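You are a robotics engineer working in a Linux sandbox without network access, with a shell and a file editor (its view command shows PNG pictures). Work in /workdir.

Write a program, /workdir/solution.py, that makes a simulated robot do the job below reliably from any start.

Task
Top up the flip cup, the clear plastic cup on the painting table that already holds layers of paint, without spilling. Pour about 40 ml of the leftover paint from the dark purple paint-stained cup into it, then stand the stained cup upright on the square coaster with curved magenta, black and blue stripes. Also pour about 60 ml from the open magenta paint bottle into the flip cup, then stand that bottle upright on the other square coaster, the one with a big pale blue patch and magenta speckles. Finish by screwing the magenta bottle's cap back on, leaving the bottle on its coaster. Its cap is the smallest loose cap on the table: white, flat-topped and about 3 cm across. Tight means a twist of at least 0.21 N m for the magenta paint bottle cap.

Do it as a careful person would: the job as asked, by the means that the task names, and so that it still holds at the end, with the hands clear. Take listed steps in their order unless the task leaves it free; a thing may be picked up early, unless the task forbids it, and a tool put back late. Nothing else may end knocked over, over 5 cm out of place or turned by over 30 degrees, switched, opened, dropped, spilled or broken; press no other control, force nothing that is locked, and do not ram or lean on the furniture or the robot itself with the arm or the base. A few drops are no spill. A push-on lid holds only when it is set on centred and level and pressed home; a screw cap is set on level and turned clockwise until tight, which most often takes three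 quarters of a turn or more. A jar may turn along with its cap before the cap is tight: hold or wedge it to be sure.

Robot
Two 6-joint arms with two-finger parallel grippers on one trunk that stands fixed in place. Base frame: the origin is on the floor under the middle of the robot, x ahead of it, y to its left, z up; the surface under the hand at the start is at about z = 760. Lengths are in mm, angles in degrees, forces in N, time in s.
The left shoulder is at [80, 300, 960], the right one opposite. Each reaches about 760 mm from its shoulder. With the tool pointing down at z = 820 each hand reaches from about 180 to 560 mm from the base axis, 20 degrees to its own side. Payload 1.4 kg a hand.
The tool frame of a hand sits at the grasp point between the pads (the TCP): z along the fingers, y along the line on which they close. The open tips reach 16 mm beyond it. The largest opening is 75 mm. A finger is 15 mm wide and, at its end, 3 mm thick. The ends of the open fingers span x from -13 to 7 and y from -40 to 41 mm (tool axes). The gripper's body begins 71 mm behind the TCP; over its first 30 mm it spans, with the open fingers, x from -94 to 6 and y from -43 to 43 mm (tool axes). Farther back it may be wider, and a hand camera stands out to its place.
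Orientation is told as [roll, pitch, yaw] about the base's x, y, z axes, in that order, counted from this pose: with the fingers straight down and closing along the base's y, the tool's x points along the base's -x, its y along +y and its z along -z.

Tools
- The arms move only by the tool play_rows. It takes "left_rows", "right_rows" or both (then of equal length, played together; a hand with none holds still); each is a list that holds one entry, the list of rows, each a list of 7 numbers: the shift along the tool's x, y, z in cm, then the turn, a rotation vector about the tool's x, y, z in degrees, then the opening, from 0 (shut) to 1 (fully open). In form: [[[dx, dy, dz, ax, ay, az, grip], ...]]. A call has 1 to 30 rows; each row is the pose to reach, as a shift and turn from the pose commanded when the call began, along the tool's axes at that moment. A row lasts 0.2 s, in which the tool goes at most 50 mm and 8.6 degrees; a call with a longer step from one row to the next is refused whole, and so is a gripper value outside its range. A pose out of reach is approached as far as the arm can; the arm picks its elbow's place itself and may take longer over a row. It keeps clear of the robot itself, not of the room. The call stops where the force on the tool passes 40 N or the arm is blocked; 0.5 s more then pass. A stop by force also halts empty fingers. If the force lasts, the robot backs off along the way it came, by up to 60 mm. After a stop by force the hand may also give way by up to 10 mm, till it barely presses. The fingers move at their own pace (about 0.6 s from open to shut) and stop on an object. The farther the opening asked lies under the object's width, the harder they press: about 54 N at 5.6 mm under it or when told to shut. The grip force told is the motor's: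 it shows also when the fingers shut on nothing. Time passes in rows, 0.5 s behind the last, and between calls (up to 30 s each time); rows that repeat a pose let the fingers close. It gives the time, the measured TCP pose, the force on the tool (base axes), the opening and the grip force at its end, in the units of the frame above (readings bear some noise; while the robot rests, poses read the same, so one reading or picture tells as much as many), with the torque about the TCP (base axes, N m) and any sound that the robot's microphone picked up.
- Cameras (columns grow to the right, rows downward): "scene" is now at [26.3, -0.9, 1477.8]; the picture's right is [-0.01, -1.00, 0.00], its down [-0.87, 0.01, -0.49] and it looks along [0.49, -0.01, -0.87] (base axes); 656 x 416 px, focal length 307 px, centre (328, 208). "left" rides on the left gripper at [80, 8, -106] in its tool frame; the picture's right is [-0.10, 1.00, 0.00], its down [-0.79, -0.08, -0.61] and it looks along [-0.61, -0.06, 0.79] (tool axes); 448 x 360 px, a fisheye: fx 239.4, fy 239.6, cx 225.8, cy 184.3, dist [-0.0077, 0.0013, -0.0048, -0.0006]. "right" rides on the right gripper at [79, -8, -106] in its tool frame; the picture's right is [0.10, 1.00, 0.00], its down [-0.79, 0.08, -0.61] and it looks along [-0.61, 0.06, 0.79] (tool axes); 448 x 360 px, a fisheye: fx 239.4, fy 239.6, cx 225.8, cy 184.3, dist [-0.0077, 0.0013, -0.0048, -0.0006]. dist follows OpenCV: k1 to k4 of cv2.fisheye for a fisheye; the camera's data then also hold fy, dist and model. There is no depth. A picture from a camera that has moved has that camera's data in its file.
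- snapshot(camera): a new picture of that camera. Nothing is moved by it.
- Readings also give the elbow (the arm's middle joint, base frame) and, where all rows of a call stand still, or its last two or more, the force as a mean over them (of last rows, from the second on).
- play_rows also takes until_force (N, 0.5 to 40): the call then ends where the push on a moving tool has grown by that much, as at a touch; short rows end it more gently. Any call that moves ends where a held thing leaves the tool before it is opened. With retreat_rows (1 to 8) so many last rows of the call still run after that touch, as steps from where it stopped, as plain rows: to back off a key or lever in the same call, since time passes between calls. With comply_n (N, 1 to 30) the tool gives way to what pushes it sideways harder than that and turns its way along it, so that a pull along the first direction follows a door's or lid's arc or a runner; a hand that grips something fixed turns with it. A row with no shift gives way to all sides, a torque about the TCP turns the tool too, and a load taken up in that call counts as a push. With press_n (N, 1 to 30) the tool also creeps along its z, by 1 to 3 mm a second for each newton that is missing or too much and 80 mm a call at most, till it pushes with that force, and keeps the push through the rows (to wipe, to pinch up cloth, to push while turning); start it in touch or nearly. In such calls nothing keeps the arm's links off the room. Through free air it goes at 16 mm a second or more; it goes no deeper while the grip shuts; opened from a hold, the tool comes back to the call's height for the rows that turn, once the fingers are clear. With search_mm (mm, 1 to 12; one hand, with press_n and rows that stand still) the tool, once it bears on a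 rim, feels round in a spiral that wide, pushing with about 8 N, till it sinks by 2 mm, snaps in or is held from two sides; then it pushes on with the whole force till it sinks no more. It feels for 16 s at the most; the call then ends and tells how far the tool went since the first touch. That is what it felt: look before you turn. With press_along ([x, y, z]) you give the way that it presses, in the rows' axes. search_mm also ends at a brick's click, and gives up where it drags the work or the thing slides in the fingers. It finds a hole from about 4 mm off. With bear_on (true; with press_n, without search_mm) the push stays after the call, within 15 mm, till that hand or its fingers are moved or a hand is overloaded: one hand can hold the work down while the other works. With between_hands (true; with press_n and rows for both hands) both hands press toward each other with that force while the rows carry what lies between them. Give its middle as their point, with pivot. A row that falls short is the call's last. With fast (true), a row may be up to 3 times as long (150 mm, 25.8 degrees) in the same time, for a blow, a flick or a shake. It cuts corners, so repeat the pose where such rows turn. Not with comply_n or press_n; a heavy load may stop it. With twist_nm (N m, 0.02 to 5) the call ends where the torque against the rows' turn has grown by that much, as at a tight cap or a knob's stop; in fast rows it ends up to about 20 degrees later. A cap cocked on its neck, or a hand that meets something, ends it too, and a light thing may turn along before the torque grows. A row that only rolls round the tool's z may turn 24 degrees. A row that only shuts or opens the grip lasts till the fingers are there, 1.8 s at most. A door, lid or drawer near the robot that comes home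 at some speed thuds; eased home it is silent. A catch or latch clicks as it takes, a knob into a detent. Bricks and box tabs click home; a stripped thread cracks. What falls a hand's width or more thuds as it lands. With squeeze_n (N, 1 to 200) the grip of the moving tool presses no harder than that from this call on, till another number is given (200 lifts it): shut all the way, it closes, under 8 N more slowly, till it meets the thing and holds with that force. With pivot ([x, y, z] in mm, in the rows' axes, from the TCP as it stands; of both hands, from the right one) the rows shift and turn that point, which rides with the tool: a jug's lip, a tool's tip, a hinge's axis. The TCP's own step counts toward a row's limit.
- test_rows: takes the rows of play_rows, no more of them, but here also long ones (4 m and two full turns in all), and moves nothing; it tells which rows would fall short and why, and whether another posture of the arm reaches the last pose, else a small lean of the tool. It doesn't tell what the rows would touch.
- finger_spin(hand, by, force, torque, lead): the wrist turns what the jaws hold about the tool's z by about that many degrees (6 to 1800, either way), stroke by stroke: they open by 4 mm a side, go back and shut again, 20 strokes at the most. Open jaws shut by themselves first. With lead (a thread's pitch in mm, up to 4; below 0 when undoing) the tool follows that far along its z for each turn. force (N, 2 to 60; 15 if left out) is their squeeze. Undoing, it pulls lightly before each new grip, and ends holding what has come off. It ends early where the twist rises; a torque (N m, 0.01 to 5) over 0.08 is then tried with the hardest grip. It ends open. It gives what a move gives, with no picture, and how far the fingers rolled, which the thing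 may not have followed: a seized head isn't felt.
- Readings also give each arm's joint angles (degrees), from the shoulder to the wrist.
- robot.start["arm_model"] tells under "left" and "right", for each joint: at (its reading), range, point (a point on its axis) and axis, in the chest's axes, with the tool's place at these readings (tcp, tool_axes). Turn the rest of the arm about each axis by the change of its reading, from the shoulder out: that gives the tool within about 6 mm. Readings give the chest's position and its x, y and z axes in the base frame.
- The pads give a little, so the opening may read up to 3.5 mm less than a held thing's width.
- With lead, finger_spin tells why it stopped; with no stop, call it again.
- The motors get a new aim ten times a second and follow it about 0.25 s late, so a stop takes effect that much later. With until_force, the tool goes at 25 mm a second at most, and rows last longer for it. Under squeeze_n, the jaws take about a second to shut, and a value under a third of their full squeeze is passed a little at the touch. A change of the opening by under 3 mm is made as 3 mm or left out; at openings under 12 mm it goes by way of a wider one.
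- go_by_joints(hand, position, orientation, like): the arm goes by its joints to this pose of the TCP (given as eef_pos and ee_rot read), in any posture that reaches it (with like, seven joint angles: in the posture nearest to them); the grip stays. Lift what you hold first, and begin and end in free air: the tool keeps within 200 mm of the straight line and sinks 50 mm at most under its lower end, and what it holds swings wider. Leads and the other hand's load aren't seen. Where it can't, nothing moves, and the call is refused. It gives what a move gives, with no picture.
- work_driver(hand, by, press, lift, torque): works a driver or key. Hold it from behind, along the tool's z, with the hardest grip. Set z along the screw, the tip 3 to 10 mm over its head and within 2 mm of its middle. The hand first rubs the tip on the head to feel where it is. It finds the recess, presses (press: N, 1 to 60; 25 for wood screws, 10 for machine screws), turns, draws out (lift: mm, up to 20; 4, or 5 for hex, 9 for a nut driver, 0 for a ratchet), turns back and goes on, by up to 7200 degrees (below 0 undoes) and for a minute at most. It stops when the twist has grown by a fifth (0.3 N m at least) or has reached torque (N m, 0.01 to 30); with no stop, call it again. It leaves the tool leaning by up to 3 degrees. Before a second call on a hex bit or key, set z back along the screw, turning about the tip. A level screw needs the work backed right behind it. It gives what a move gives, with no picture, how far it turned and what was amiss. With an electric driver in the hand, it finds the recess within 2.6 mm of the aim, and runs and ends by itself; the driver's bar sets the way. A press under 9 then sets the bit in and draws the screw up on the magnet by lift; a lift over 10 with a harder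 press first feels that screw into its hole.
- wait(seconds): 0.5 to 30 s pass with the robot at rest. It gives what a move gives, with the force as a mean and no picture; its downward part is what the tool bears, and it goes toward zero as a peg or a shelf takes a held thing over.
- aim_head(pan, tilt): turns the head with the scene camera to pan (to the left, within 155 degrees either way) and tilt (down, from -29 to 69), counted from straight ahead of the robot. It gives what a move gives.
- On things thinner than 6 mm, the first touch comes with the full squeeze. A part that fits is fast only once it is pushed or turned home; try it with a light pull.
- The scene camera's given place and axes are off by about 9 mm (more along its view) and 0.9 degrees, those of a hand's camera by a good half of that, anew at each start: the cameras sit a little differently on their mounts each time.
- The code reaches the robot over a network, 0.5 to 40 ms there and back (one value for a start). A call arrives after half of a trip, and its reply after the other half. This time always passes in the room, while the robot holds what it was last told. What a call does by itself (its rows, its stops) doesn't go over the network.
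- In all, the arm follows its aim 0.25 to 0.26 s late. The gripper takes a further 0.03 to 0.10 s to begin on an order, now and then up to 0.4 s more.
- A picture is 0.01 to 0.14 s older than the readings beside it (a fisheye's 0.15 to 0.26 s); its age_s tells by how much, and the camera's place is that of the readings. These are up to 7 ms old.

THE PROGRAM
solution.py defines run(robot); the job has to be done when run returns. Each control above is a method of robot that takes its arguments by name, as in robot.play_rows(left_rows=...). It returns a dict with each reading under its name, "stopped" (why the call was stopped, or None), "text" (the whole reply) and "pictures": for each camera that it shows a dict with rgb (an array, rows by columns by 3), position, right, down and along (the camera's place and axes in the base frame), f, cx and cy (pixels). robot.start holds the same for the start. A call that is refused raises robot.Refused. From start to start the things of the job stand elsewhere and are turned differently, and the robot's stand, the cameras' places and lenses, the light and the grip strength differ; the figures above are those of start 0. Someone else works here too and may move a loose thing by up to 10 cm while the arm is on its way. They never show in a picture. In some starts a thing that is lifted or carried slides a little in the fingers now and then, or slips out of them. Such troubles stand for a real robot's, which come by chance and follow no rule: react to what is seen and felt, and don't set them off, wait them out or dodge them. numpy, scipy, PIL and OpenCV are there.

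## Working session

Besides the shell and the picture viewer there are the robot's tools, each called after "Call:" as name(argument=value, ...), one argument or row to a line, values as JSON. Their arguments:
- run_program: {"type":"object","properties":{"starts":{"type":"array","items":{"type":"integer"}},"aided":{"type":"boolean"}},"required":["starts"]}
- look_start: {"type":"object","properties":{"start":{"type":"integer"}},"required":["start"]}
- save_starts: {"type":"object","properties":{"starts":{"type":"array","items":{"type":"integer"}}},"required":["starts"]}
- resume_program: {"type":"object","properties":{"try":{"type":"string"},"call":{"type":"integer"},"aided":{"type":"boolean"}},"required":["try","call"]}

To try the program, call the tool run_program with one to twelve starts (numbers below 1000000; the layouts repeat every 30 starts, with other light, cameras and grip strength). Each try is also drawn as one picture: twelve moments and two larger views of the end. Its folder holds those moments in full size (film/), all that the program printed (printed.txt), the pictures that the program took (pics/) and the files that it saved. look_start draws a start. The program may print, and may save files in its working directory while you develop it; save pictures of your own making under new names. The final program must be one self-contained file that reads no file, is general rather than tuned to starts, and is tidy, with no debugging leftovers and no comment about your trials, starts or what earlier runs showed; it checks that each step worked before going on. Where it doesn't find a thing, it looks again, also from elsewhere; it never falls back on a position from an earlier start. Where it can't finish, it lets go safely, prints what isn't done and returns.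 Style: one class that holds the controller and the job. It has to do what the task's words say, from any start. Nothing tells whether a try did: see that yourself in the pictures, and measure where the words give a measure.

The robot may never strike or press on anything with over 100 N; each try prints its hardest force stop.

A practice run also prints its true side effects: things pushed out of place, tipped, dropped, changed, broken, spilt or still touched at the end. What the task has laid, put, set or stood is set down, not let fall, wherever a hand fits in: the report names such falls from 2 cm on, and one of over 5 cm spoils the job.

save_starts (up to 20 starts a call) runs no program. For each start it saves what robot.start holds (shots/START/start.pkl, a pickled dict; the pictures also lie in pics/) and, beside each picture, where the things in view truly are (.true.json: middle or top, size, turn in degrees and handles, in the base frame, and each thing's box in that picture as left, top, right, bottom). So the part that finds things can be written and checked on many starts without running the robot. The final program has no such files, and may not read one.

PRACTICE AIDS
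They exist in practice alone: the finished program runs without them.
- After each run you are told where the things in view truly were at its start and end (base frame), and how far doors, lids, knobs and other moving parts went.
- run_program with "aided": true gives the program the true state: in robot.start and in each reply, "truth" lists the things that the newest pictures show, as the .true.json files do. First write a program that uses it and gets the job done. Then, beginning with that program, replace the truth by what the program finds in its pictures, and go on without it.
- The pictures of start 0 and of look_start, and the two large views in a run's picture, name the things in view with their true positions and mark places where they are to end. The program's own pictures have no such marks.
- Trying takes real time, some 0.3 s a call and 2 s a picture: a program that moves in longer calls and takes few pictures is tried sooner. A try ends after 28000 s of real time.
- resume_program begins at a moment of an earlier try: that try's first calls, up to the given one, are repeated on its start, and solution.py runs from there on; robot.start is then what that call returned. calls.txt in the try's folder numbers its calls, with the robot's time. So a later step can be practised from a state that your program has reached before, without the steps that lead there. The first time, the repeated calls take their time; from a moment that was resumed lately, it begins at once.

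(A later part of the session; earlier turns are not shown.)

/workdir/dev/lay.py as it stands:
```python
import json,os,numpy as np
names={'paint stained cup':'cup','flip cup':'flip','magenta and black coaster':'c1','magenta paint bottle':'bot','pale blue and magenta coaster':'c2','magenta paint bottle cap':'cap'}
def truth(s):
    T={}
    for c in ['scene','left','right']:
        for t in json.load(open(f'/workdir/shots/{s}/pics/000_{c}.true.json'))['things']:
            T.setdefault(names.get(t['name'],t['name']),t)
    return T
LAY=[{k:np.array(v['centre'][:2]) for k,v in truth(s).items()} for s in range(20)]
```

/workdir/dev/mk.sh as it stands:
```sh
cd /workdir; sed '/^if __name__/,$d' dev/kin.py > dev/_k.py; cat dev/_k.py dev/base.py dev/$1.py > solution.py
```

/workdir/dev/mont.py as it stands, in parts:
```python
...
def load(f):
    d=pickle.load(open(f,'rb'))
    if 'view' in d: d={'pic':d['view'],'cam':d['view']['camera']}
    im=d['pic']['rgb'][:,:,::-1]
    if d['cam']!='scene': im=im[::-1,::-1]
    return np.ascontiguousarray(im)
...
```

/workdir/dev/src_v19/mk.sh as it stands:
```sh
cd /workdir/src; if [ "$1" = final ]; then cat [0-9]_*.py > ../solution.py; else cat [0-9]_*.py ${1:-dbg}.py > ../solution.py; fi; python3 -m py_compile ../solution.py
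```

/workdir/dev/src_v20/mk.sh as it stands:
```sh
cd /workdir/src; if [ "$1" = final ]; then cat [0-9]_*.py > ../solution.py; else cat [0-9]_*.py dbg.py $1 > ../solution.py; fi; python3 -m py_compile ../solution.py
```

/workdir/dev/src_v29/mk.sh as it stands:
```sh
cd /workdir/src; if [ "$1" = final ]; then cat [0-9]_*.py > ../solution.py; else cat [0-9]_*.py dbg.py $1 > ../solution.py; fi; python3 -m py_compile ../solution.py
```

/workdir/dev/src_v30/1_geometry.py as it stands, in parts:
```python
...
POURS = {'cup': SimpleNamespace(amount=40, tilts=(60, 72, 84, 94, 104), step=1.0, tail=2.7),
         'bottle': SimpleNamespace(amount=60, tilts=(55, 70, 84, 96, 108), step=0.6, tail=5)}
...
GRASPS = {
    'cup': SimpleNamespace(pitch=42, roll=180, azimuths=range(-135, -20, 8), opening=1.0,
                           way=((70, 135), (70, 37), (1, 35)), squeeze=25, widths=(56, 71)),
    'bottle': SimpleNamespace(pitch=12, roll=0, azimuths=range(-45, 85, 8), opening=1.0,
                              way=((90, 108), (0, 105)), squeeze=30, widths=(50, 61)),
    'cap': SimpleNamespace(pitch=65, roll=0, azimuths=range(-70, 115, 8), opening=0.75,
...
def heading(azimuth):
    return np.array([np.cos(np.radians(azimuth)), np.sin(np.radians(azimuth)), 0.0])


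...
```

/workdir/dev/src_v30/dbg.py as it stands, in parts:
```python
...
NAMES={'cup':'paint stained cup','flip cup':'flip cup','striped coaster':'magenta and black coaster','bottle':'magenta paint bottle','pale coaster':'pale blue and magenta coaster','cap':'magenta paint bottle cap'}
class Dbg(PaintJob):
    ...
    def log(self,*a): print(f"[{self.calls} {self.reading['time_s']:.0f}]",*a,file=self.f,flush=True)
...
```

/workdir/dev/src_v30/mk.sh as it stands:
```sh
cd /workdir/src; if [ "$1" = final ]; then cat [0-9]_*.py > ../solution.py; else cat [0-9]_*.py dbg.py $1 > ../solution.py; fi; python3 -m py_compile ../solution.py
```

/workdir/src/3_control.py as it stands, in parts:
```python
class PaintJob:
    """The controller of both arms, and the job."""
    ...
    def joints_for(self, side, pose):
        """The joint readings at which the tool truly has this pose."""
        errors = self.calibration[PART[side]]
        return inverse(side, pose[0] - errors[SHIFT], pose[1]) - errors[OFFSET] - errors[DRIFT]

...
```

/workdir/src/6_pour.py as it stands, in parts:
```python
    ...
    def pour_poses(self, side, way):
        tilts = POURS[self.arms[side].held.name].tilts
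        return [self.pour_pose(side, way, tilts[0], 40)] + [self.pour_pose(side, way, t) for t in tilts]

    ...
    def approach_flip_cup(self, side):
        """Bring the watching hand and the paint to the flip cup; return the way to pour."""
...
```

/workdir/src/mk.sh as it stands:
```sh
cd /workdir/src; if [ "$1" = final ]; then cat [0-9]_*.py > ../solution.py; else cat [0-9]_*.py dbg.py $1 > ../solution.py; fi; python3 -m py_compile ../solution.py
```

```bash
cd /workdir/dev; cat > t71.py <<'E'
import pickle,glob,numpy as np,sys
for f in sorted(glob.glob('../runs/0[2-9]*/record.pkl')):
    F=open(f,'rb'); last={}; out=[]; n=0; R={}
    while 1:
        try: n,tool,a,r=pickle.load(F)
        except Exception: break
        R.update(r)
        for t in r.get('truth') or []:
            c=np.array(t['centre']); k=t['name']
            held=any(R.get(s+'_gripper_width',75)<70 and R.get(s+'_grip_force',0)>5 for s in('left','right'))
            if k in last and np.linalg.norm(c-last[k][0])>12 and (k not in('paint stained cup','magenta paint bottle','magenta paint bottle cap') or (abs(c[2]-last[k][0][2])<1.5)and c[2] in(822,845,768,829,852)): out.append((n,k,last[k],c.tolist()))
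            last[k]=(c,n)
    print(f.split('/')[2],n,out if out else '')
E
python3 t71.py | cut -c1-400; OMP_NUM_THREADS=1 python3 fake.py '[(i,1) for i in range(0,20,3)]' | cut -c1-330
```

```text
020_start0 384 [(1, 'clean stir stick', (array([ 696., -380.,  761.]), 1), [692.0, -410.0, 761.0]), (2, 'clean stir stick', (array([ 692., -410.,  761.]), 1), [696.0, -380.0, 761.0]), (2, 'clean stir stick', (array([ 696., -380.,  761.]), 2), [692.0, -410.0, 761.0]), (3, 'clean stir stick', (array([ 692., -410.,  761.]), 2), [696.0, -380.0, 761.0]), (3, 'clean stir stick', (array([ 696., -380.,  7
020_start2 388 [(1, 'clean stir stick', (array([ 646., -480.,  761.]), 1), [642.0, -510.0, 761.0]), (2, 'clean stir stick', (array([ 642., -510.,  761.]), 1), [646.0, -480.0, 761.0]), (2, 'clean stir stick', (array([ 646., -480.,  761.]), 2), [642.0, -510.0, 761.0]), (3, 'clean stir stick', (array([ 642., -510.,  761.]), 2), [646.0, -480.0, 761.0]), (4, 'clean stir stick', (array([ 646., -480.,  7
020_start4 473 [(1, 'clean stir stick', (array([ 746., -430.,  761.]), 1), [742.0, -460.0, 761.0]), (2, 'clean stir stick', (array([ 742., -460.,  761.]), 1), [746.0, -430.0, 761.0]), (2, 'clean stir stick', (array([ 746., -430.,  761.]), 2), [742.0, -460.0, 761.0]), (3, 'clean stir stick', (array([ 742., -460.,  761.]), 2), [746.0, -430.0, 761.0]), (3, 'clean stir stick', (array([ 746., -430.,  7
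020_start6 363 [(1, 'clean stir stick', (array([ 696., -480.,  761.]), 1), [692.0, -510.0, 761.0]), (1, 'plastic riser', (array([718., 376., 791.]), 1), [739.0, -56.0, 791.0]), (2, 'clean stir stick', (array([ 692., -510.,  761.]), 1), [696.0, -480.0, 761.0]), (2, 'clean stir stick', (array([ 696., -480.,  761.]), 2), [692.0, -510.0, 761.0]), (2, 'plastic riser', (array([739., -56., 791.]), 2), [7
028_start4 451 
029_start14 400 [(1, 'clean stir stick', (array([ 696., -480.,  761.]), 1), [692.0, -510.0, 761.0]), (1, 'plastic riser', (array([718., 376., 791.]), 1), [739.0, -56.0, 791.0]), (2, 'clean stir stick', (array([ 692., -510.,  761.]), 1), [696.0, -480.0, 761.0]), (2, 'clean stir stick', (array([ 696., -480.,  761.]), 2), [692.0, -510.0, 761.0]), (2, 'plastic riser', (array([739., -56., 791.]), 2), [
029_start16 441 [(1, 'clean stir stick', (array([ 646., -380.,  761.]), 1), [642.0, -410.0, 761.0]), (1, 'plastic riser', (array([668., 476., 791.]), 1), [689.0, 44.0, 791.0]), (2, 'clean stir stick', (array([ 642., -410.,  761.]), 1), [646.0, -380.0, 761.0]), (2, 'clean stir stick', (array([ 646., -380.,  761.]), 2), [642.0, -410.0, 761.0]), (2, 'plastic riser', (array([689.,  44., 791.]), 1), [6
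029_start19 356 [(1, 'clean stir stick', (array([ 646., -430.,  761.]), 1), [642.0, -460.0, 761.0]), (1, 'plastic riser', (array([689.,  -6., 791.]), 1), [668.0, 426.0, 791.0]), (2, 'clean stir stick', (array([ 642., -460.,  761.]), 1), [646.0, -430.0, 761.0]), (2, 'clean stir stick', (array([ 646., -430.,  761.]), 2), [642.0, -460.0, 761.0]), (2, 'plastic riser', (array([668., 426., 791.]), 2), [
029_start8 354 [(1, 'clean stir stick', (array([ 696., -480.,  761.]), 1), [692.0, -510.0, 761.0]), (1, 'plastic riser', (array([718., 376., 791.]), 1), [739.0, -56.0, 791.0]), (2, 'clean stir stick', (array([ 692., -510.,  761.]), 1), [696.0, -480.0, 761.0]), (2, 'clean stir stick', (array([ 696., -480.,  761.]), 2), [692.0, -510.0, 761.0]), (2, 'plastic riser', (array([739., -56., 791.]), 2), [7
030_start14 164 [(1, 'clean stir stick', (array([ 696., -480.,  761.]), 1), [692.0, -510.0, 761.0]), (1, 'plastic riser', (array([718., 376., 791.]), 1), [739.0, -56.0, 791.0]), (2, 'clean stir stick', (array([ 692., -510.,  761.]), 1), [696.0, -480.0, 761.0]), (2, 'clean stir stick', (array([ 696., -480.,  761.]), 2), [692.0, -510.0, 761.0]), (2, 'plastic riser', (array([739., -56., 791.]), 2), [
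030_start3 171 [(1, 'clean stir stick', (array([ 646., -430.,  761.]), 1), [642.0, -460.0, 761.0]), (1, 'plastic riser', (array([668., 426., 791.]), 1), [689.0, -6.0, 791.0]), (2, 'clean stir stick', (array([ 642., -460.,  761.]), 1), [646.0, -430.0, 761.0]), (2, 'clean stir stick', (array([ 646., -430.,  761.]), 2), [642.0, -460.0, 761.0]), (2, 'plastic riser', (array([689.,  -6., 791.]), 1), [66
030_start7 167 [(1, 'clean stir stick', (array([ 696., -480.,  761.]), 1), [692.0, -510.0, 761.0]), (1, 'plastic riser', (array([718., 376., 791.]), 1), [739.0, -56.0, 791.0]), (2, 'clean stir stick', (array([ 692., -510.,  761.]), 1), [696.0, -480.0, 761.0]), (2, 'clean stir stick', (array([ 696., -480.,  761.]), 2), [692.0, -510.0, 761.0]), (2, 'plastic riser', (array([739., -56., 791.]), 2), [7
031_start14 765 [(1, 'clean stir stick', (array([ 696., -480.,  761.]), 1), [692.0, -510.0, 761.0]), (1, 'plastic riser', (array([718., 376., 791.]), 1), [739.0, -56.0, 791.0]), (2, 'clean stir stick', (array([ 692., -510.,  761.]), 1), [696.0, -480.0, 761.0]), (2, 'clean stir stick', (array([ 696., -480.,  761.]), 2), [692.0, -510.0, 761.0]), (2, 'plastic riser', (array([739., -56., 791.]), 2), [
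031_start2 421 [(1, 'clean stir stick', (array([ 646., -480.,  761.]), 1), [642.0, -510.0, 761.0]), (2, 'clean stir stick', (array([ 642., -510.,  761.]), 1), [646.0, -480.0, 761.0]), (2, 'clean stir stick', (array([ 646., -480.,  761.]), 2), [642.0, -510.0, 761.0]), (3, 'clean stir stick', (array([ 642., -510.,  761.]), 2), [646.0, -480.0, 761.0]), (4, 'clean stir stick', (array([ 646., -480.,  7
031_start4 507 [(1, 'clean stir stick', (array([ 746., -430.,  761.]), 1), [742.0, -460.0, 761.0]), (2, 'clean stir stick', (array([ 742., -460.,  761.]), 1), [746.0, -430.0, 761.0]), (2, 'clean stir stick', (array([ 746., -430.,  761.]), 2), [742.0, -460.0, 761.0]), (3, 'clean stir stick', (array([ 742., -460.,  761.]), 2), [746.0, -430.0, 761.0]), (3, 'clean stir stick', (array([ 746., -430.,  7
031_start8 428 [(1, 'clean stir stick', (array([ 696., -480.,  761.]), 1), [692.0, -510.0, 761.0]), (1, 'plastic riser', (array([718., 376., 791.]), 1), [739.0, -56.0, 791.0]), (2, 'clean stir stick', (array([ 692., -510.,  761.]), 1), [696.0, -480.0, 761.0]), (2, 'clean stir stick', (array([ 696., -480.,  761.]), 2), [692.0, -510.0, 761.0]), (2, 'plastic riser', (array([739., -56., 791.]), 2), [7
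032_start14 4 [(1, 'clean stir stick', (array([ 696., -480.,  761.]), 1), [692.0, -510.0, 761.0]), (1, 'plastic riser', (array([718., 376., 791.]), 1), [739.0, -56.0, 791.0]), (2, 'clean stir stick', (array([ 692., -510.,  761.]), 1), [696.0, -480.0, 761.0]), (2, 'clean stir stick', (array([ 696., -480.,  761.]), 2), [692.0, -510.0, 761.0]), (2, 'plastic riser', (array([739., -56., 791.]), 2), [71
032_start16 4 [(1, 'clean stir stick', (array([ 646., -380.,  761.]), 1), [642.0, -410.0, 761.0]), (1, 'plastic riser', (array([668., 476., 791.]), 1), [689.0, 44.0, 791.0]), (2, 'clean stir stick', (array([ 642., -410.,  761.]), 1), [646.0, -380.0, 761.0]), (2, 'clean stir stick', (array([ 646., -380.,  761.]), 2), [642.0, -410.0, 761.0]), (2, 'plastic riser', (array([689.,  44., 791.]), 1), [668
032_start4 4 [(1, 'clean stir stick', (array([ 746., -430.,  761.]), 1), [742.0, -460.0, 761.0]), (2, 'clean stir stick', (array([ 742., -460.,  761.]), 1), [746.0, -430.0, 761.0]), (2, 'clean stir stick', (array([ 746., -430.,  761.]), 2), [742.0, -460.0, 761.0]), (3, 'clean stir stick', (array([ 742., -460.,  761.]), 2), [746.0, -430.0, 761.0]), (3, 'clean stir stick', (array([ 746., -430.,  761
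032_start8 4 [(1, 'clean stir stick', (array([ 696., -480.,  761.]), 1), [692.0, -510.0, 761.0]), (1, 'plastic riser', (array([718., 376., 791.]), 1), [739.0, -56.0, 791.0]), (2, 'clean stir stick', (array([ 692., -510.,  761.]), 1), [696.0, -480.0, 761.0]), (2, 'clean stir stick', (array([ 696., -480.,  761.]), 2), [692.0, -510.0, 761.0]), (2, 'plastic riser', (array([739., -56., 791.]), 2), [718
033_start10 31 [(1, 'clean stir stick', (array([ 646., -430.,  761.]), 1), [642.0, -460.0, 761.0]), (1, 'plastic riser', (array([668., 426., 791.]), 1), [689.0, -6.0, 791.0]), (2, 'clean stir stick', (array([ 642., -460.,  761.]), 1), [646.0, -430.0, 761.0]), (2, 'clean stir stick', (array([ 646., -430.,  761.]), 2), [642.0, -460.0, 761.0]), (2, 'plastic riser', (array([689.,  -6., 791.]), 1), [66
033_start11 31 [(1, 'clean stir stick', (array([ 696., -480.,  761.]), 1), [692.0, -510.0, 761.0]), (1, 'plastic riser', (array([718., 376., 791.]), 1), [739.0, -56.0, 791.0]), (2, 'clean stir stick', (array([ 692., -510.,  761.]), 1), [696.0, -480.0, 761.0]), (2, 'clean stir stick', (array([ 696., -480.,  761.]), 2), [692.0, -510.0, 761.0]), (2, 'plastic riser', (array([739., -56., 791.]), 2), [7
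033_start12 31 [(1, 'clean stir stick', (array([ 746., -430.,  761.]), 1), [742.0, -460.0, 761.0]), (2, 'clean stir stick', (array([ 742., -460.,  761.]), 1), [746.0, -430.0, 761.0]), (2, 'clean stir stick', (array([ 746., -430.,  761.]), 2), [742.0, -460.0, 761.0]), (3, 'clean stir stick', (array([ 742., -460.,  761.]), 2), [746.0, -430.0, 761.0]), (3, 'clean stir stick', (array([ 746., -430.,  7
033_start13 31 [(1, 'clean stir stick', (array([ 646., -430.,  761.]), 1), [642.0, -460.0, 761.0]), (1, 'plastic riser', (array([689.,  -6., 791.]), 1), [668.0, 426.0, 791.0]), (2, 'clean stir stick', (array([ 642., -460.,  761.]), 1), [646.0, -430.0, 761.0]), (2, 'clean stir stick', (array([ 646., -430.,  761.]), 2), [642.0, -460.0, 761.0]), (2, 'plastic riser', (array([668., 426., 791.]), 2), [6
033_start15 31 [(1, 'clean stir stick', (array([ 646., -380.,  761.]), 1), [642.0, -410.0, 761.0]), (2, 'clean stir stick', (array([ 642., -410.,  761.]), 1), [646.0, -380.0, 761.0]), (2, 'clean stir stick', (array([ 646., -380.,  761.]), 2), [642.0, -410.0, 761.0]), (3, 'clean stir stick', (array([ 642., -410.,  761.]), 2), [646.0, -380.0, 761.0]), (3, 'clean stir stick', (array([ 646., -380.,  7
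033_start5 31 [(1, 'clean stir stick', (array([ 646., -430.,  761.]), 1), [642.0, -460.0, 761.0]), (1, 'plastic riser', (array([668., 426., 791.]), 1), [689.0, -6.0, 791.0]), (2, 'clean stir stick', (array([ 642., -460.,  761.]), 1), [646.0, -430.0, 761.0]), (2, 'clean stir stick', (array([ 646., -430.,  761.]), 2), [642.0, -460.0, 761.0]), (2, 'plastic riser', (array([689.,  -6., 791.]), 1), [668
033_start7 31 [(1, 'clean stir stick', (array([ 696., -480.,  761.]), 1), [692.0, -510.0, 761.0]), (1, 'plastic riser', (array([718., 376., 791.]), 1), [739.0, -56.0, 791.0]), (2, 'clean stir stick', (array([ 692., -510.,  761.]), 1), [696.0, -480.0, 761.0]), (2, 'clean stir stick', (array([ 696., -480.,  761.]), 2), [692.0, -510.0, 761.0]), (2, 'plastic riser', (array([739., -56., 791.]), 2), [71
033_start9 31 [(1, 'clean stir stick', (array([ 746., -430.,  761.]), 1), [742.0, -460.0, 761.0]), (2, 'clean stir stick', (array([ 742., -460.,  761.]), 1), [746.0, -430.0, 761.0]), (2, 'clean stir stick', (array([ 746., -430.,  761.]), 2), [742.0, -460.0, 761.0]), (3, 'clean stir stick', (array([ 742., -460.,  761.]), 2), [746.0, -430.0, 761.0]), (3, 'clean stir stick', (array([ 746., -430.,  76
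034_start10 92 [(1, 'clean stir stick', (array([ 646., -430.,  761.]), 1), [642.0, -460.0, 761.0]), (1, 'plastic riser', (array([668., 426., 791.]), 1), [689.0, -6.0, 791.0]), (2, 'clean stir stick', (array([ 642., -460.,  761.]), 1), [646.0, -430.0, 761.0]), (2, 'clean stir stick', (array([ 646., -430.,  761.]), 2), [642.0, -460.0, 761.0]), (2, 'plastic riser', (array([689.,  -6., 791.]), 1), [66
034_start11 272 [(1, 'clean stir stick', (array([ 696., -480.,  761.]), 1), [692.0, -510.0, 761.0]), (1, 'plastic riser', (array([718., 376., 791.]), 1), [739.0, -56.0, 791.0]), (2, 'clean stir stick', (array([ 692., -510.,  761.]), 1), [696.0, -480.0, 761.0]), (2, 'clean stir stick', (array([ 696., -480.,  761.]), 2), [692.0, -510.0, 761.0]), (2, 'plastic riser', (array([739., -56., 791.]), 2), [
034_start12 284 [(1, 'clean stir stick', (array([ 746., -430.,  761.]), 1), [742.0, -460.0, 761.0]), (2, 'clean stir stick', (array([ 742., -460.,  761.]), 1), [746.0, -430.0, 761.0]), (2, 'clean stir stick', (array([ 746., -430.,  761.]), 2), [742.0, -460.0, 761.0]), (3, 'clean stir stick', (array([ 742., -460.,  761.]), 2), [746.0, -430.0, 761.0]), (3, 'clean stir stick', (array([ 746., -430.,  
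034_start13 268 [(1, 'clean stir stick', (array([ 646., -430.,  761.]), 1), [642.0, -460.0, 761.0]), (1, 'plastic riser', (array([689.,  -6., 791.]), 1), [668.0, 426.0, 791.0]), (2, 'clean stir stick', (array([ 642., -460.,  761.]), 1), [646.0, -430.0, 761.0]), (2, 'clean stir stick', (array([ 646., -430.,  761.]), 2), [642.0, -460.0, 761.0]), (2, 'plastic riser', (array([668., 426., 791.]), 2), [
034_start15 295 [(1, 'clean stir stick', (array([ 646., -380.,  761.]), 1), [642.0, -410.0, 761.0]), (2, 'clean stir stick', (array([ 642., -410.,  761.]), 1), [646.0, -380.0, 761.0]), (2, 'clean stir stick', (array([ 646., -380.,  761.]), 2), [642.0, -410.0, 761.0]), (3, 'clean stir stick', (array([ 642., -410.,  761.]), 2), [646.0, -380.0, 761.0]), (3, 'clean stir stick', (array([ 646., -380.,  
034_start5 298 [(1, 'clean stir stick', (array([ 646., -430.,  761.]), 1), [642.0, -460.0, 761.0]), (1, 'plastic riser', (array([668., 426., 791.]), 1), [689.0, -6.0, 791.0]), (2, 'clean stir stick', (array([ 642., -460.,  761.]), 1), [646.0, -430.0, 761.0]), (2, 'clean stir stick', (array([ 646., -430.,  761.]), 2), [642.0, -460.0, 761.0]), (2, 'plastic riser', (array([689.,  -6., 791.]), 1), [66
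034_start7 293 [(1, 'clean stir stick', (array([ 696., -480.,  761.]), 1), [692.0, -510.0, 761.0]), (1, 'plastic riser', (array([718., 376., 791.]), 1), [739.0, -56.0, 791.0]), (2, 'clean stir stick', (array([ 692., -510.,  761.]), 1), [696.0, -480.0, 761.0]), (2, 'clean stir stick', (array([ 696., -480.,  761.]), 2), [692.0, -510.0, 761.0]), (2, 'plastic riser', (array([739., -56., 791.]), 2), [7
034_start9 282 [(1, 'clean stir stick', (array([ 746., -430.,  761.]), 1), [742.0, -460.0, 761.0]), (2, 'clean stir stick', (array([ 742., -460.,  761.]), 1), [746.0, -430.0, 761.0]), (2, 'clean stir stick', (array([ 746., -430.,  761.]), 2), [742.0, -460.0, 761.0]), (3, 'clean stir stick', (array([ 742., -460.,  761.]), 2), [746.0, -430.0, 761.0]), (3, 'clean stir stick', (array([ 746., -430.,  7
(0, 1) gap(24, 'p1 left') w | cup p42 -79/0.7 | w | way(-75, -165)/1.0 cam310,-150 | down -79 | w | bottle p12 35/1.0 | way(10, 85)/1.0 cam360,105 | down 19 | cap p65 18/0.8 | w | bottle p12 -105/0.9 | stroke 72,0/1.3 5s
(3, 1) gap(24, 'p1 left') w | cup p42 -79/0.7 | w | way(-90, -180)/0.9 cam310,-150 | down -79 | w | bottle p12 51/1.0 | way(15, 90)/1.0 cam270,90 | down 67 | cap p65 18/0.8 | w | bottle p12 -117/0.6 | stroke 104,24/1.5 6s
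(6, 1) gap(-1, 'p2 right') w | cup p42 -87/0.7 | w | way(-80, -155)/0.9 cam310,-135 | down -87 | w | bottle p12 19/0.6 | way(10, 85)/0.7 cam360,120 | down 19 | cap p65 18/0.8 | w | bottle p20 -33/0.8 | stroke 80,0/1.0 7s
(9, 1) gap(-2, 'p2 right') w | cup p42 -79/0.7 | w | way(-70, -145)/0.9 cam310,-135 | down -79 | w | bottle p12 19/0.6 | way(10, 85)/1.0 cam360,105 | down 19 | cap p65 90/0.7 | w | bottle p7 -45/0.9 | stroke 72,-8/1.1 7s
(12, 1) gap(-2, 'p2 right') w | cup p42 -71/0.7 | w | way(-65, -155)/1.0 cam310,-135 | down -79 | w | bottle p12 19/0.6 | way(10, 85)/1.0 cam310,105 | down 19 | cap p65 18/0.8 | w | bottle p12 -45/1.0 | stroke 72,-8/0.7 8s
(15, 1) gap(22, 'cap left') w | cup p42 -71/0.7 | w | way(-70, -145)/1.0 cam310,-120 | down -79 | w | bottle p12 51/1.0 | w | way(15, 90)/1.0 cam270,90 | down 67 | cap p65 18/0.8 | w | bottle p12 -111/0.6 | stroke 104,24/1.5 5s
(18, 1) gap(14, 'cap left') w | cup p42 -87/0.7 | way(-70, -145)/1.0 cam310,-120 | down -87 | w | bottle p12 35/1.0 | w | way(15, 90)/1.0 cam270,90 | down 75 | cap p65 18/0.8 | w | bottle p7 -99/0.6 | stroke 112,48/1.2 7s
```

```bash
cd /workdir/dev; sed -i "s/            c=np.array(t\['centre'\]); k=t\['name'\]/            c=np.array(t['centre']); k=t['name']\n            if k in('clean stir stick','plastic riser'): continue/" t71.py; python3 t71.py | awk 'NF>2' | cut -c1-260 | head -12
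cd /workdir; cat > src/exp.py <<'E'
import os
START=int(os.getcwd().split('start')[-1]) if 'start' in os.getcwd() else -1
def dry(self,side,name):
    way,_=self.approach_flip_cup(side); self.poured[name]=POURS[name].amount
    self.log('POURPATH',self.allowed(side,[self.joints_for(side,p) for p in self.pour_poses(side,way)]))
Dbg.pour_rest=dry
_done=set(); _r=np.random.default_rng(abs(START))
def watch(self,side,name,*a,**k):
    v=PaintJob.watch(self,side,name,*a,**k)
    if START in(16,17,18,19) and name not in _done and 'cap' in self.things or 'cap' in _done and 0:
        _done.add(name); d=heading(_r.uniform(0,360))*_r.uniform(40,95); self.things[name]=self.things[name]+d; self.log('INJECT',name,d)
    return v
def watch2(self,side,name,*a,**k):
    v=PaintJob.watch(self,side,name,*a,**k)
    if START in(16,17,18,19) and name not in _done and self.calls>31:
        _done.add(name); d=heading(_r.uniform(0,360))*_r.uniform(40,95); self.shifted=(name,d); self.log('INJECT',name,d)
        self.things[name]=self.things[name]+d
    return v
Dbg.watch=watch2
def allowed(self,side,path):
    r=PaintJob.allowed(self,side,path); r or self.log('REFUSED',side); return r
Dbg.allowed=allowed
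E
sh src/mk.sh exp.py; grep -n "cwd\|getcwd" runs/034_start5/printed.txt | head -2; ls runs/034_start5 | head -5
```

```text
029_start16 441 [(150, 'magenta paint bottle', (array([ 525., -139.,  845.]), 149), [514.0, -144.0, 845.0])]
031_start4 507 [(190, 'magenta paint bottle', (array([ 624., -225.,  845.]), 189), [610.0, -226.0, 845.0])]
calls.txt
film
film.png
log.txt
pics
```

```bash
cd /workdir; python3 -c "
import sys; sys.path.insert(0,'dev')
from lay import LAY
print([LAY[i]['cup'] for i in (16,17,18,19)])"
cat > src/exp.py <<'E'
def dry(self,side,name):
    way,_=self.approach_flip_cup(side); self.poured[name]=POURS[name].amount
    self.log('POURPATH',self.allowed(side,[self.joints_for(side,p) for p in self.pour_poses(side,way)]))
Dbg.pour_rest=dry
_n={}; _at={}; _on=[]
def watch2(self,side,name,*a,**k):
    v=PaintJob.watch(self,side,name,*a,**k)
    if not _on:
        c=self.T[NAMES['cup']]['centre']; _on.append(any(np.hypot(c[0]-x,c[1]-y)<3 for x,y in CUPS)); _on.append(np.random.default_rng(int(c[0])))
    if _on[0] and self.calls>31:
        _n[name]=_n.get(name,0)+1
        if _n[name]==1: d=heading(_on[1].uniform(0,360))*_on[1].uniform(40,90); _at[name]=self.things[name]+d; self.log('INJECT',name,d)
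        if _n[name]<=(1 if name in GRASPS else 2): self.things[name]=_at[name].copy()
    return v
Dbg.watch=watch2
def allowed(self,side,path):
    r=PaintJob.allowed(self,side,path); r or self.log('REFUSED',side); return r
Dbg.allowed=allowed
E
python3 -c "
import sys; sys.path.insert(0,'dev')
from lay import LAY
print('CUPS=',[tuple(map(float,LAY[i]['cup'])) for i in (16,17,18,19)])" >> src/exp.py; tail -1 src/exp.py; sed -i 's/_n={}; _at/_cnt={}; _at/; s/_n\[name\]/_cnt[name]/g; s/_n\.get/_cnt.get/' src/exp.py; sh src/mk.sh exp.py; grep -n "_cnt" src/exp.py
```

```text
[array([459., 246.]), array([554., 131.]), array([455., 152.]), array([457., 268.])]
CUPS= [(459.0, 246.0), (554.0, 131.0), (455.0, 152.0), (457.0, 268.0)]
5:_cnt={}; _at={}; _on=[]
11:        _cnt[name]=_cnt.get(name,0)+1
12:        if _cnt[name]==1: d=heading(_on[1].uniform(0,360))*_on[1].uniform(40,90); _at[name]=self.things[name]+d; self.log('INJECT',name,d)
13:        if _cnt[name]<=(1 if name in GRASPS else 2): self.things[name]=_at[name].copy()
```

Call:
run_program(
  starts=[16,17,18,19,10,4,14,6],
  aided=true,
)

```text
start 16: the program ran to its end; ended at 450 s after 344 calls; force stops 0; side effects: magenta bottle tipped; spilled 36 ml or g; something was spilt; picture: runs/035_start16/film.png
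truly, at the start (base frame, mm): paint stained cup middle [459.0, 246.0, 822.0], turned 150.0 degrees; flip cup middle [546.0, 118.0, 822.0], turned 84.0 degrees; magenta and black coaster middle [315.0, 233.0, 763.0], turned 115.0 degrees; magenta paint bottle middle [525.0, -139.0, 845.0], turned -63.0 degrees; pale blue and magenta coaster middle [352.0, 37.0, 763.0], turned -144.0 degrees; magenta paint bottle cap middle [370.0, -110.0, 768.0], turned -90.0 degrees; purple coated stir stick middle [650.0, -350.0, 761.0], turned -4.0 degrees; clean stir stick middle [646.0, -380.0, 761.0], turned -1.0 degrees; clean stir stick middle [642.0, -410.0, 761.0], turned 2.0 degrees; plastic riser middle [668.0, 476.0, 791.0], turned -90.0 degrees; orange stained stir stick middle [618.0, 56.0, 761.0], turned -85.0 degrees; plastic riser middle [689.0, 44.0, 791.0], turned -90.0 degrees
truly, at the end (base frame, mm): paint stained cup middle [314.0, 233.0, 829.0], turned 152.0 degrees; flip cup middle [546.0, 118.0, 822.0], turned 84.0 degrees; magenta and black coaster middle [315.0, 233.0, 763.0], turned 115.0 degrees; magenta paint bottle middle [479.0, 162.0, 789.0], turned -55.0 degrees; pale blue and magenta coaster middle [352.0, 37.0, 763.0], turned -145.0 degrees; magenta paint bottle cap middle [370.0, -110.0, 768.0], turned -90.0 degrees; clean stir stick middle [646.0, -380.0, 761.0], turned -1.0 degrees; clean stir stick middle [642.0, -410.0, 761.0], turned 2.0 degrees; purple coated stir stick middle [650.0, -350.0, 761.0], turned -4.0 degrees; plastic riser middle [668.0, 476.0, 791.0], turned -90.0 degrees
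Poured about 40 ml from the cup.
Poured about 60 ml from the bottle.
Trouble in standing the bottle on the pale coaster: the bottle is not seen standing on the pale coaster
Trouble in standing the bottle on the pale coaster: the bottle cannot be found
Trouble in standing the bottle on the pale coaster: the bottle cannot be found
Not done: standing the bottle on the pale coaster; screwing the cap on; the final check

start 17: the program ran to its end; ended at 622 s after 497 calls; force stops 0; side effects: none; picture: runs/035_start17/film.png
truly, at the start (base frame, mm): paint stained cup middle [554.0, 131.0, 822.0], turned -105.0 degrees; flip cup middle [589.0, -14.0, 822.0], turned -64.0 degrees; magenta and black coaster middle [396.0, 219.0, 763.0], turned -94.0 degrees; magenta paint bottle middle [610.0, -197.0, 845.0], turned 42.0 degrees; pale blue and magenta coaster middle [422.0, -35.0, 763.0], turned 134.0 degrees; magenta paint bottle cap middle [470.0, -160.0, 768.0], turned -90.0 degrees; purple coated stir stick middle [750.0, -400.0, 761.0], turned -4.0 degrees; clean stir stick middle [746.0, -430.0, 761.0], turned -1.0 degrees; clean stir stick middle [742.0, -460.0, 761.0], turned 2.0 degrees; plastic riser middle [768.0, 426.0, 791.0], turned -90.0 degrees
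truly, at the end (base frame, mm): paint stained cup middle [398.0, 219.0, 829.0], turned -87.0 degrees; flip cup middle [589.0, -14.0, 822.0], turned -64.0 degrees; magenta and black coaster middle [395.0, 219.0, 763.0], turned -94.0 degrees; magenta paint bottle middle [415.0, -32.0, 852.0], turned 57.0 degrees; pale blue and magenta coaster middle [422.0, -35.0, 763.0], turned 134.0 degrees; magenta paint bottle cap middle [415.0, -32.0, 932.0], turned 75.0 degrees
Trouble in pouring from the cup: the cup is out of reach
Poured about 40 ml from the cup.
Trouble in standing the cup on the striped coaster: the cup is not seen standing on the striped coaster
Poured about 60 ml from the bottle.
The cap is tight after 260 degrees, at about 0.32 N m.
The job is done.

start 18: the program ran to its end; ended at 683 s after 511 calls; force stops 1, the hardest at 40 N; side effects: flip cup was pushed out of place; picture: runs/035_start18/film.png
truly, at the start (base frame, mm): paint stained cup middle [455.0, 152.0, 822.0], turned 2.0 degrees; flip cup middle [456.0, 33.0, 822.0], turned 80.0 degrees; magenta and black coaster middle [294.0, 151.0, 763.0], turned 22.0 degrees; magenta paint bottle middle [547.0, -213.0, 845.0], turned 7.0 degrees; pale blue and magenta coaster middle [330.0, -108.0, 763.0], turned -179.0 degrees; magenta paint bottle cap middle [370.0, -210.0, 768.0], turned -90.0 degrees; plastic riser middle [668.0, 376.0, 791.0], turned -90.0 degrees; toothpick middle [627.0, 155.0, 761.0], turned -66.0 degrees; purple coated stir stick middle [650.0, -450.0, 761.0], turned -4.0 degrees; clean stir stick middle [646.0, -480.0, 761.0], turned -1.0 degrees; clean stir stick middle [642.0, -510.0, 761.0], turned 2.0 degrees; orange stained stir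 stick middle [618.0, -44.0, 761.0], turned -85.0 degrees; plastic riser middle [689.0, -56.0, 791.0], turned -90.0 degrees; purple paint bottle middle [833.0, -204.0, 872.0], turned -90.0 degrees
truly, at the end (base frame, mm): paint stained cup middle [283.0, 125.0, 829.0], turned -24.0 degrees; flip cup middle [478.0, -18.0, 822.0], turned 124.0 degrees; magenta and black coaster middle [304.0, 159.0, 763.0], turned 22.0 degrees; magenta paint bottle middle [336.0, -105.0, 852.0], turned 30.0 degrees; pale blue and magenta coaster middle [329.0, -107.0, 763.0], turned -179.0 degrees; magenta paint bottle cap middle [336.0, -105.0, 932.0], turned 64.0 degrees; plastic riser middle [668.0, 376.0, 791.0], turned -90.0 degrees; purple coated stir stick middle [650.0, -450.0, 761.0], turned -4.0 degrees; clean stir stick middle [646.0, -480.0, 761.0], turned -1.0 degrees; clean stir stick middle [642.0, -510.0, 761.0], turned 2.0 degrees; toothpick middle [627.0, 155.0, 761.0], turned -66.0 degrees
Poured about 40 ml from the cup.
Poured about 60 ml from the bottle.
The cap is tight after 263 degrees, at about 0.33 N m.
The job is done.

start 19: the program ran to its end; ended at 583 s after 451 calls; force stops 0; side effects: none; picture: runs/035_start19/film.png
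truly, at the start (base frame, mm): paint stained cup middle [457.0, 268.0, 822.0], turned 2.0 degrees; flip cup middle [538.0, -13.0, 822.0], turned -161.0 degrees; magenta and black coaster middle [334.0, 128.0, 763.0], turned -74.0 degrees; magenta paint bottle middle [543.0, -177.0, 845.0], turned -173.0 degrees; pale blue and magenta coaster middle [361.0, -36.0, 763.0], turned 149.0 degrees; magenta paint bottle cap middle [370.0, -160.0, 768.0], turned -90.0 degrees; purple coated stir stick middle [650.0, -400.0, 761.0], turned -4.0 degrees; clean stir stick middle [646.0, -430.0, 761.0], turned -1.0 degrees; clean stir stick middle [642.0, -460.0, 761.0], turned 2.0 degrees; toothpick middle [627.0, 205.0, 761.0], turned -66.0 degrees; plastic riser middle [668.0, 426.0, 791.0], turned -90.0 degrees; orange stained stir stick middle [618.0, 6.0, 761.0], turned -85.0 degrees; plastic riser middle [689.0, -6.0, 791.0], turned -90.0 degrees
truly, at the end (base frame, mm): paint stained cup middle [324.0, 125.0, 829.0], turned -11.0 degrees; flip cup middle [538.0, -13.0, 822.0], turned -161.0 degrees; magenta and black coaster middle [334.0, 128.0, 763.0], turned -74.0 degrees; magenta paint bottle middle [360.0, -35.0, 852.0], turned -132.0 degrees; pale blue and magenta coaster middle [361.0, -36.0, 763.0], turned 149.0 degrees; magenta paint bottle cap middle [360.0, -35.0, 932.0], turned 76.0 degrees; purple coated stir stick middle [650.0, -400.0, 761.0], turned -4.0 degrees; plastic riser middle [668.0, 426.0, 791.0], turned -90.0 degrees; clean stir stick middle [646.0, -430.0, 761.0], turned -1.0 degrees; clean stir stick middle [642.0, -460.0, 761.0], turned 2.0 degrees
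truly, parts that move: kitchen scale tare button slides from 0 (shut) to 2 (open) mm: -0 at the start, -0 to -0 on the way, -0 at the end
Poured about 40 ml from the cup.
Trouble in pouring from the bottle: the bottle slipped out of the fingers
Poured about 60 ml from the bottle.
The cap is tight after 262 degrees, at about 0.34 N m.
The job is done.

start 10: the program ran to its end; ended at 416 s after 323 calls; force stops 0; side effects: none; picture: runs/035_start10/film.png
truly, at the start (base frame, mm): paint stained cup middle [476.0, 271.0, 822.0], turned 96.0 degrees; flip cup middle [524.0, -35.0, 822.0], turned 28.0 degrees; magenta and black coaster middle [269.0, 188.0, 763.0], turned -64.0 degrees; magenta paint bottle middle [511.0, -195.0, 845.0], turned -156.0 degrees; pale blue and magenta coaster middle [362.0, -9.0, 763.0], turned -67.0 degrees; magenta paint bottle cap middle [370.0, -160.0, 768.0], turned -90.0 degrees; purple coated stir stick middle [650.0, -400.0, 761.0], turned -4.0 degrees; clean stir stick middle [646.0, -430.0, 761.0], turned -1.0 degrees; plastic riser middle [668.0, 426.0, 791.0], turned -90.0 degrees; clean stir stick middle [642.0, -460.0, 761.0], turned 2.0 degrees; orange stained stir stick middle [618.0, 6.0, 761.0], turned -85.0 degrees; plastic riser middle [689.0, -6.0, 791.0], turned -90.0 degrees
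truly, at the end (base frame, mm): paint stained cup middle [269.0, 182.0, 829.0], turned 89.0 degrees; flip cup middle [524.0, -35.0, 822.0], turned 28.0 degrees; magenta and black coaster middle [269.0, 188.0, 763.0], turned -64.0 degrees; magenta paint bottle middle [362.0, -1.0, 852.0], turned -117.0 degrees; pale blue and magenta coaster middle [362.0, -9.0, 763.0], turned -67.0 degrees; magenta paint bottle cap middle [362.0, -1.0, 932.0], turned 76.0 degrees; purple coated stir stick middle [650.0, -400.0, 761.0], turned -4.0 degrees; clean stir stick middle [646.0, -430.0, 761.0], turned -1.0 degrees; plastic riser middle [668.0, 426.0, 791.0], turned -90.0 degrees; clean stir stick middle [642.0, -460.0, 761.0], turned 2.0 degrees
Poured about 40 ml from the cup.
Poured about 60 ml from the bottle.
The cap is tight after 261 degrees, at about 0.33 N m.
The job is done.

start 4: the program ran to its end; ended at 465 s after 344 calls; force stops 0; side effects: none; picture: runs/035_start4/film.png
truly, at the start (base frame, mm): paint stained cup middle [565.0, 228.0, 822.0], turned 94.0 degrees; flip cup middle [634.0, 45.0, 822.0], turned 94.0 degrees; magenta and black coaster middle [403.0, 173.0, 763.0], turned 149.0 degrees; magenta paint bottle middle [624.0, -224.0, 845.0], turned -123.0 degrees; pale blue and magenta coaster middle [434.0, 15.0, 763.0], turned -169.0 degrees; magenta paint bottle cap middle [470.0, -160.0, 768.0], turned -90.0 degrees; purple coated stir stick middle [750.0, -400.0, 761.0], turned -4.0 degrees; clean stir stick middle [746.0, -430.0, 761.0], turned -1.0 degrees; clean stir stick middle [742.0, -460.0, 761.0], turned 2.0 degrees; plastic riser middle [768.0, 426.0, 791.0], turned -90.0 degrees
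truly, at the end (base frame, mm): paint stained cup middle [401.0, 170.0, 829.0], turned 86.0 degrees; flip cup middle [634.0, 45.0, 822.0], turned 94.0 degrees; magenta and black coaster middle [403.0, 173.0, 763.0], turned 149.0 degrees; magenta paint bottle middle [438.0, 15.0, 852.0], turned -130.0 degrees; pale blue and magenta coaster middle [434.0, 15.0, 763.0], turned -169.0 degrees; magenta paint bottle cap middle [438.0, 15.0, 932.0], turned 0.0 degrees
truly, parts that move: kitchen scale tare button slides from 0 (shut) to 2 (open) mm: -0 at the start, -0 to -0 on the way, -0 at the end
Poured about 40 ml from the cup.
Trouble in pouring from the bottle: the bottle slipped out of the fingers
Poured about 60 ml from the bottle.
The cap is tight after 339 degrees, at about 0.32 N m.
The job is done.

start 14: the program ran to its end; ended at 415 s after 309 calls; force stops 0; side effects: none; picture: runs/035_start14/film.png
truly, at the start (base frame, mm): paint stained cup middle [492.0, 154.0, 822.0], turned -105.0 degrees; flip cup middle [522.0, -23.0, 822.0], turned 110.0 degrees; magenta and black coaster middle [338.0, 24.0, 763.0], turned 5.0 degrees; magenta paint bottle middle [568.0, -212.0, 845.0], turned -37.0 degrees; pale blue and magenta coaster middle [392.0, -115.0, 763.0], turned 86.0 degrees; magenta paint bottle cap middle [420.0, -210.0, 768.0], turned -90.0 degrees; plastic riser middle [718.0, 376.0, 791.0], turned -90.0 degrees; purple coated stir stick middle [700.0, -450.0, 761.0], turned -4.0 degrees; clean stir stick middle [696.0, -480.0, 761.0], turned -1.0 degrees; clean stir stick middle [692.0, -510.0, 761.0], turned 2.0 degrees; orange stained stir stick middle [668.0, -44.0, 761.0], turned -85.0 degrees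; plastic riser middle [739.0, -56.0, 791.0], turned -90.0 degrees
truly, at the end (base frame, mm): paint stained cup middle [338.0, 20.0, 829.0], turned -133.0 degrees; flip cup middle [522.0, -23.0, 822.0], turned 110.0 degrees; magenta and black coaster middle [338.0, 24.0, 763.0], turned 5.0 degrees; magenta paint bottle middle [393.0, -112.0, 852.0], turned 0.0 degrees; pale blue and magenta coaster middle [392.0, -115.0, 763.0], turned 86.0 degrees; magenta paint bottle cap middle [393.0, -112.0, 932.0], turned 74.0 degrees; plastic riser middle [718.0, 376.0, 791.0], turned -90.0 degrees
Poured about 40 ml from the cup.
Poured about 60 ml from the bottle.
The cap is tight after 264 degrees, at about 0.36 N m.
The job is done.

start 6: the program ran to its end; ended at 477 s after 365 calls; force stops 0; side effects: none; picture: runs/035_start6/film.png
truly, at the start (base frame, mm): paint stained cup middle [528.0, 149.0, 822.0], turned 43.0 degrees; flip cup middle [585.0, -68.0, 822.0], turned 120.0 degrees; magenta and black coaster middle [390.0, 151.0, 763.0], turned 107.0 degrees; magenta paint bottle middle [634.0, -193.0, 845.0], turned -77.0 degrees; pale blue and magenta coaster middle [442.0, -26.0, 763.0], turned -170.0 degrees; magenta paint bottle cap middle [420.0, -210.0, 768.0], turned -90.0 degrees; plastic riser middle [718.0, 376.0, 791.0], turned -90.0 degrees; purple coated stir stick middle [700.0, -450.0, 761.0], turned -4.0 degrees; clean stir stick middle [696.0, -480.0, 761.0], turned -1.0 degrees; clean stir stick middle [692.0, -510.0, 761.0], turned 2.0 degrees; orange stained stir stick middle [668.0, -44.0, 761.0], turned -85.0 degrees; plastic riser middle [739.0, -56.0, 791.0], turned -90.0 degrees
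truly, at the end (base frame, mm): paint stained cup middle [391.0, 149.0, 829.0], turned 43.0 degrees; flip cup middle [585.0, -68.0, 822.0], turned 120.0 degrees; magenta and black coaster middle [390.0, 151.0, 763.0], turned 107.0 degrees; magenta paint bottle middle [445.0, -28.0, 852.0], turned -78.0 degrees; pale blue and magenta coaster middle [442.0, -26.0, 763.0], turned -170.0 degrees; magenta paint bottle cap middle [445.0, -28.0, 932.0], turned 75.0 degrees; plastic riser middle [718.0, 376.0, 791.0], turned -90.0 degrees
Poured about 40 ml from the cup.
Poured about 60 ml from the bottle.
The cap is tight after 255 degrees, at about 0.32 N m.
The job is done.
```

```bash
cd /workdir; grep -vE "^\s+(File|\^|~|self\.|return|raise|if |step|try)|Traceback|^$" runs/035_start16/log.txt | sed -n '/== stand_on right/,$p' | cut -c1-200 | head -70
```

```text
[234 313] == stand_on right bottle pale coaster
[234 313] == take right bottle
[236 314] search flip cup [59] 10 [-18.5   5.9] 0.08
[236 314] search flip cup [59] 135 [-45.9  -8.9] 0.23
[237 314]   own 60 [1.8 1.2] [6.2 6.  5.7] err [6.3 1.  3.1] tilt 54.0 54 w 55.5
[238 314] >> test_rows ['every row is in reach']
[238 314] pursue left [251.8 136.4 961. ] [ 41. -32. 136.  36.  85.  -1.] 19
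[241 319] search pale coaster [61] 15 [ 0.4 -0.4] 0.96
[241 319] INJECT pale coaster [34.9 61.9  0. ]
[242 319] >> test_rows ['every row is in reach']
[242 319] pursue left [434.2 234.3 870.6] [-12.  49.  82.  73.  46.  55.] 38
[246 328] search pale coaster [62] 15 [50.3 46.5] 0.37
[248 330] search pale coaster [62, 63] 15 [20.3 46.5] 0.41
[248 330] search pale coaster [62, 63] 135 [-0.7 -1.5] 0.94
[249 330] >> test_rows ['every row is in reach']
[249 330] pursue right [391.7 102.4 916.3] [ 54.  29. 122. -41. 108.   3.] 31
[252 337]   own 64 [0. 0.] [4.7 4.7 5.7] err [5.5 5.5 5.3] tilt 2.3 3 w 55.2
[256 340]   hold bottle [65, 66] [5.7 4.1] err [5.5 5.4 6.1] tilt 2.3 3 w 55.2 => err [2.7 3.5 6.2] tilt 3.4 d [ 1.   0.  -5.3] 1.4
[256 340] search pale coaster [65] 15 [50.3 73.5] 0.2
[258 342] search pale coaster [65, 67] 15 [38.3 76.5] 0.2
[258 342] search pale coaster [65, 67] 135 [-51.7 193.5] 0.59
[258 342] == set_down right 35
[260 343]   own 68 [2.5 4.5] [4.6 4.4 5.7] err [3.1 3.6 6.2] tilt 0.1 5 w 55.2
[264 347] == release right
[270 353] == stands_on bottle pale coaster
[270 353] search bottle [69, 70] 15 [-83.  -45.7] 0.23
[270 353] search bottle [69, 70] 15 [-83.  -45.7] 0.23
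[270 353] search bottle [69, 70] 135 [-51.9 -20.8] 0.33
[270 353] search pale coaster [69, 70] 120 [140.3 178.5] 0.63
[270 353]   -> stands_on False 1s
    t=time.process_time(); r=getattr(PaintJob,name)(self,*a,**k)
RuntimeError: the bottle is not seen standing on the pale coaster
[270 353] PRINT Trouble in standing the bottle on the pale coaster: the bottle is not seen standing on the pale coaster
[271 353] >> test_rows ['every row is in reach']
[271 353] pursue right [ 340. -340. 1015.] [-8.  1. 96. 72. 88. -9.] 44
[273 359] >> test_rows ['every row is in reach']
[273 359] pursue left [ 340.  340. 1015.] [ -9.  -6. 101.  66.  85.  -7.] 26
[274 365] == stand_on right bottle pale coaster
[274 365] == take right bottle
[277 366] >> test_rows ['every row is in reach']
[277 366] pursue right [383.7 -76.7 940.1] [34. 22. 89. 56. 96. 11.] 15
[280 370] search bottle [72] 15 [-71.3 -79. ] 0.23
[282 372] search bottle [72, 73] 15 [-74.7 -42.2] 0.29
[282 372] search bottle [72, 73] 135 [-55.8 -32.2] 0.36
[282 372] pursue right [311.   64.6 888.3] [ 54.  32.  85.  48. 100.  21.] 8
[285 376] search bottle [74] 15 [-82.8 -50. ] 0.33
[287 377] search bottle [74, 75] 15 [-82.8 -50. ] 0.33
[287 377] search bottle [74, 75] 135 [-53.  -40.5] 0.38
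[288 377] >> test_rows ['every row is in reach']
[288 377] pursue right [387.6  14.1 889.3] [ 39.  39.  73.  59.  71. -50.] 26
[291 382] search bottle [76] 15 [-69.  -48.2] 0.11
[293 384] search bottle [76, 77] 15 [-73.9 -41.7] 0.26
[293 384] search bottle [76, 77] 135 [-53.6 -21.9] 0.44
[294 384] >> test_rows ['every row is in reach']
[294 384] pursue right [316.  112.5 921.1] [ 62.  39.  68.  59. 123.  55.] 37
[297 390] search bottle [78] 15 [-76.6 -39.6] 0.21
[299 392] search bottle [78, 79] 15 [-76.6 -39.6] 0.21
[299 392] search bottle [78, 79] 135 [-75.7 -39.7] 0.21
[300 392] >> test_rows ['every row is in reach']
[300 392] pursue right [342.8  29.9 889.3] [ 46.  30.  88.  45.  84. -14.] 26
[303 397] search bottle [80] 15 [-66.6 -57.8] 0.32
[305 399] search bottle [80, 81] 15 [-77.8 -83.3] 0.28
[305 399] search bottle [80, 81] 135 [-55.6 -32.6] 0.38
[307 401] search bottle [74, 76, 78, 80, 82] (290, 420) [-44.7 -29.6] 0.3
    azimuth = self.grip(side, name, [GRASPS[name]])
    v=PaintJob.watch(self,side,name,*a,**k)
RuntimeError: the bottle cannot be found
[307 401] PRINT Trouble in standing the bottle on the pale coaster: the bottle cannot be found
[308 401] >> test_rows ['every row is in reach']
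[308 401] pursue right [ 340. -340. 1015.] [-8.  1. 96. 72. 87. -9.] 20
```

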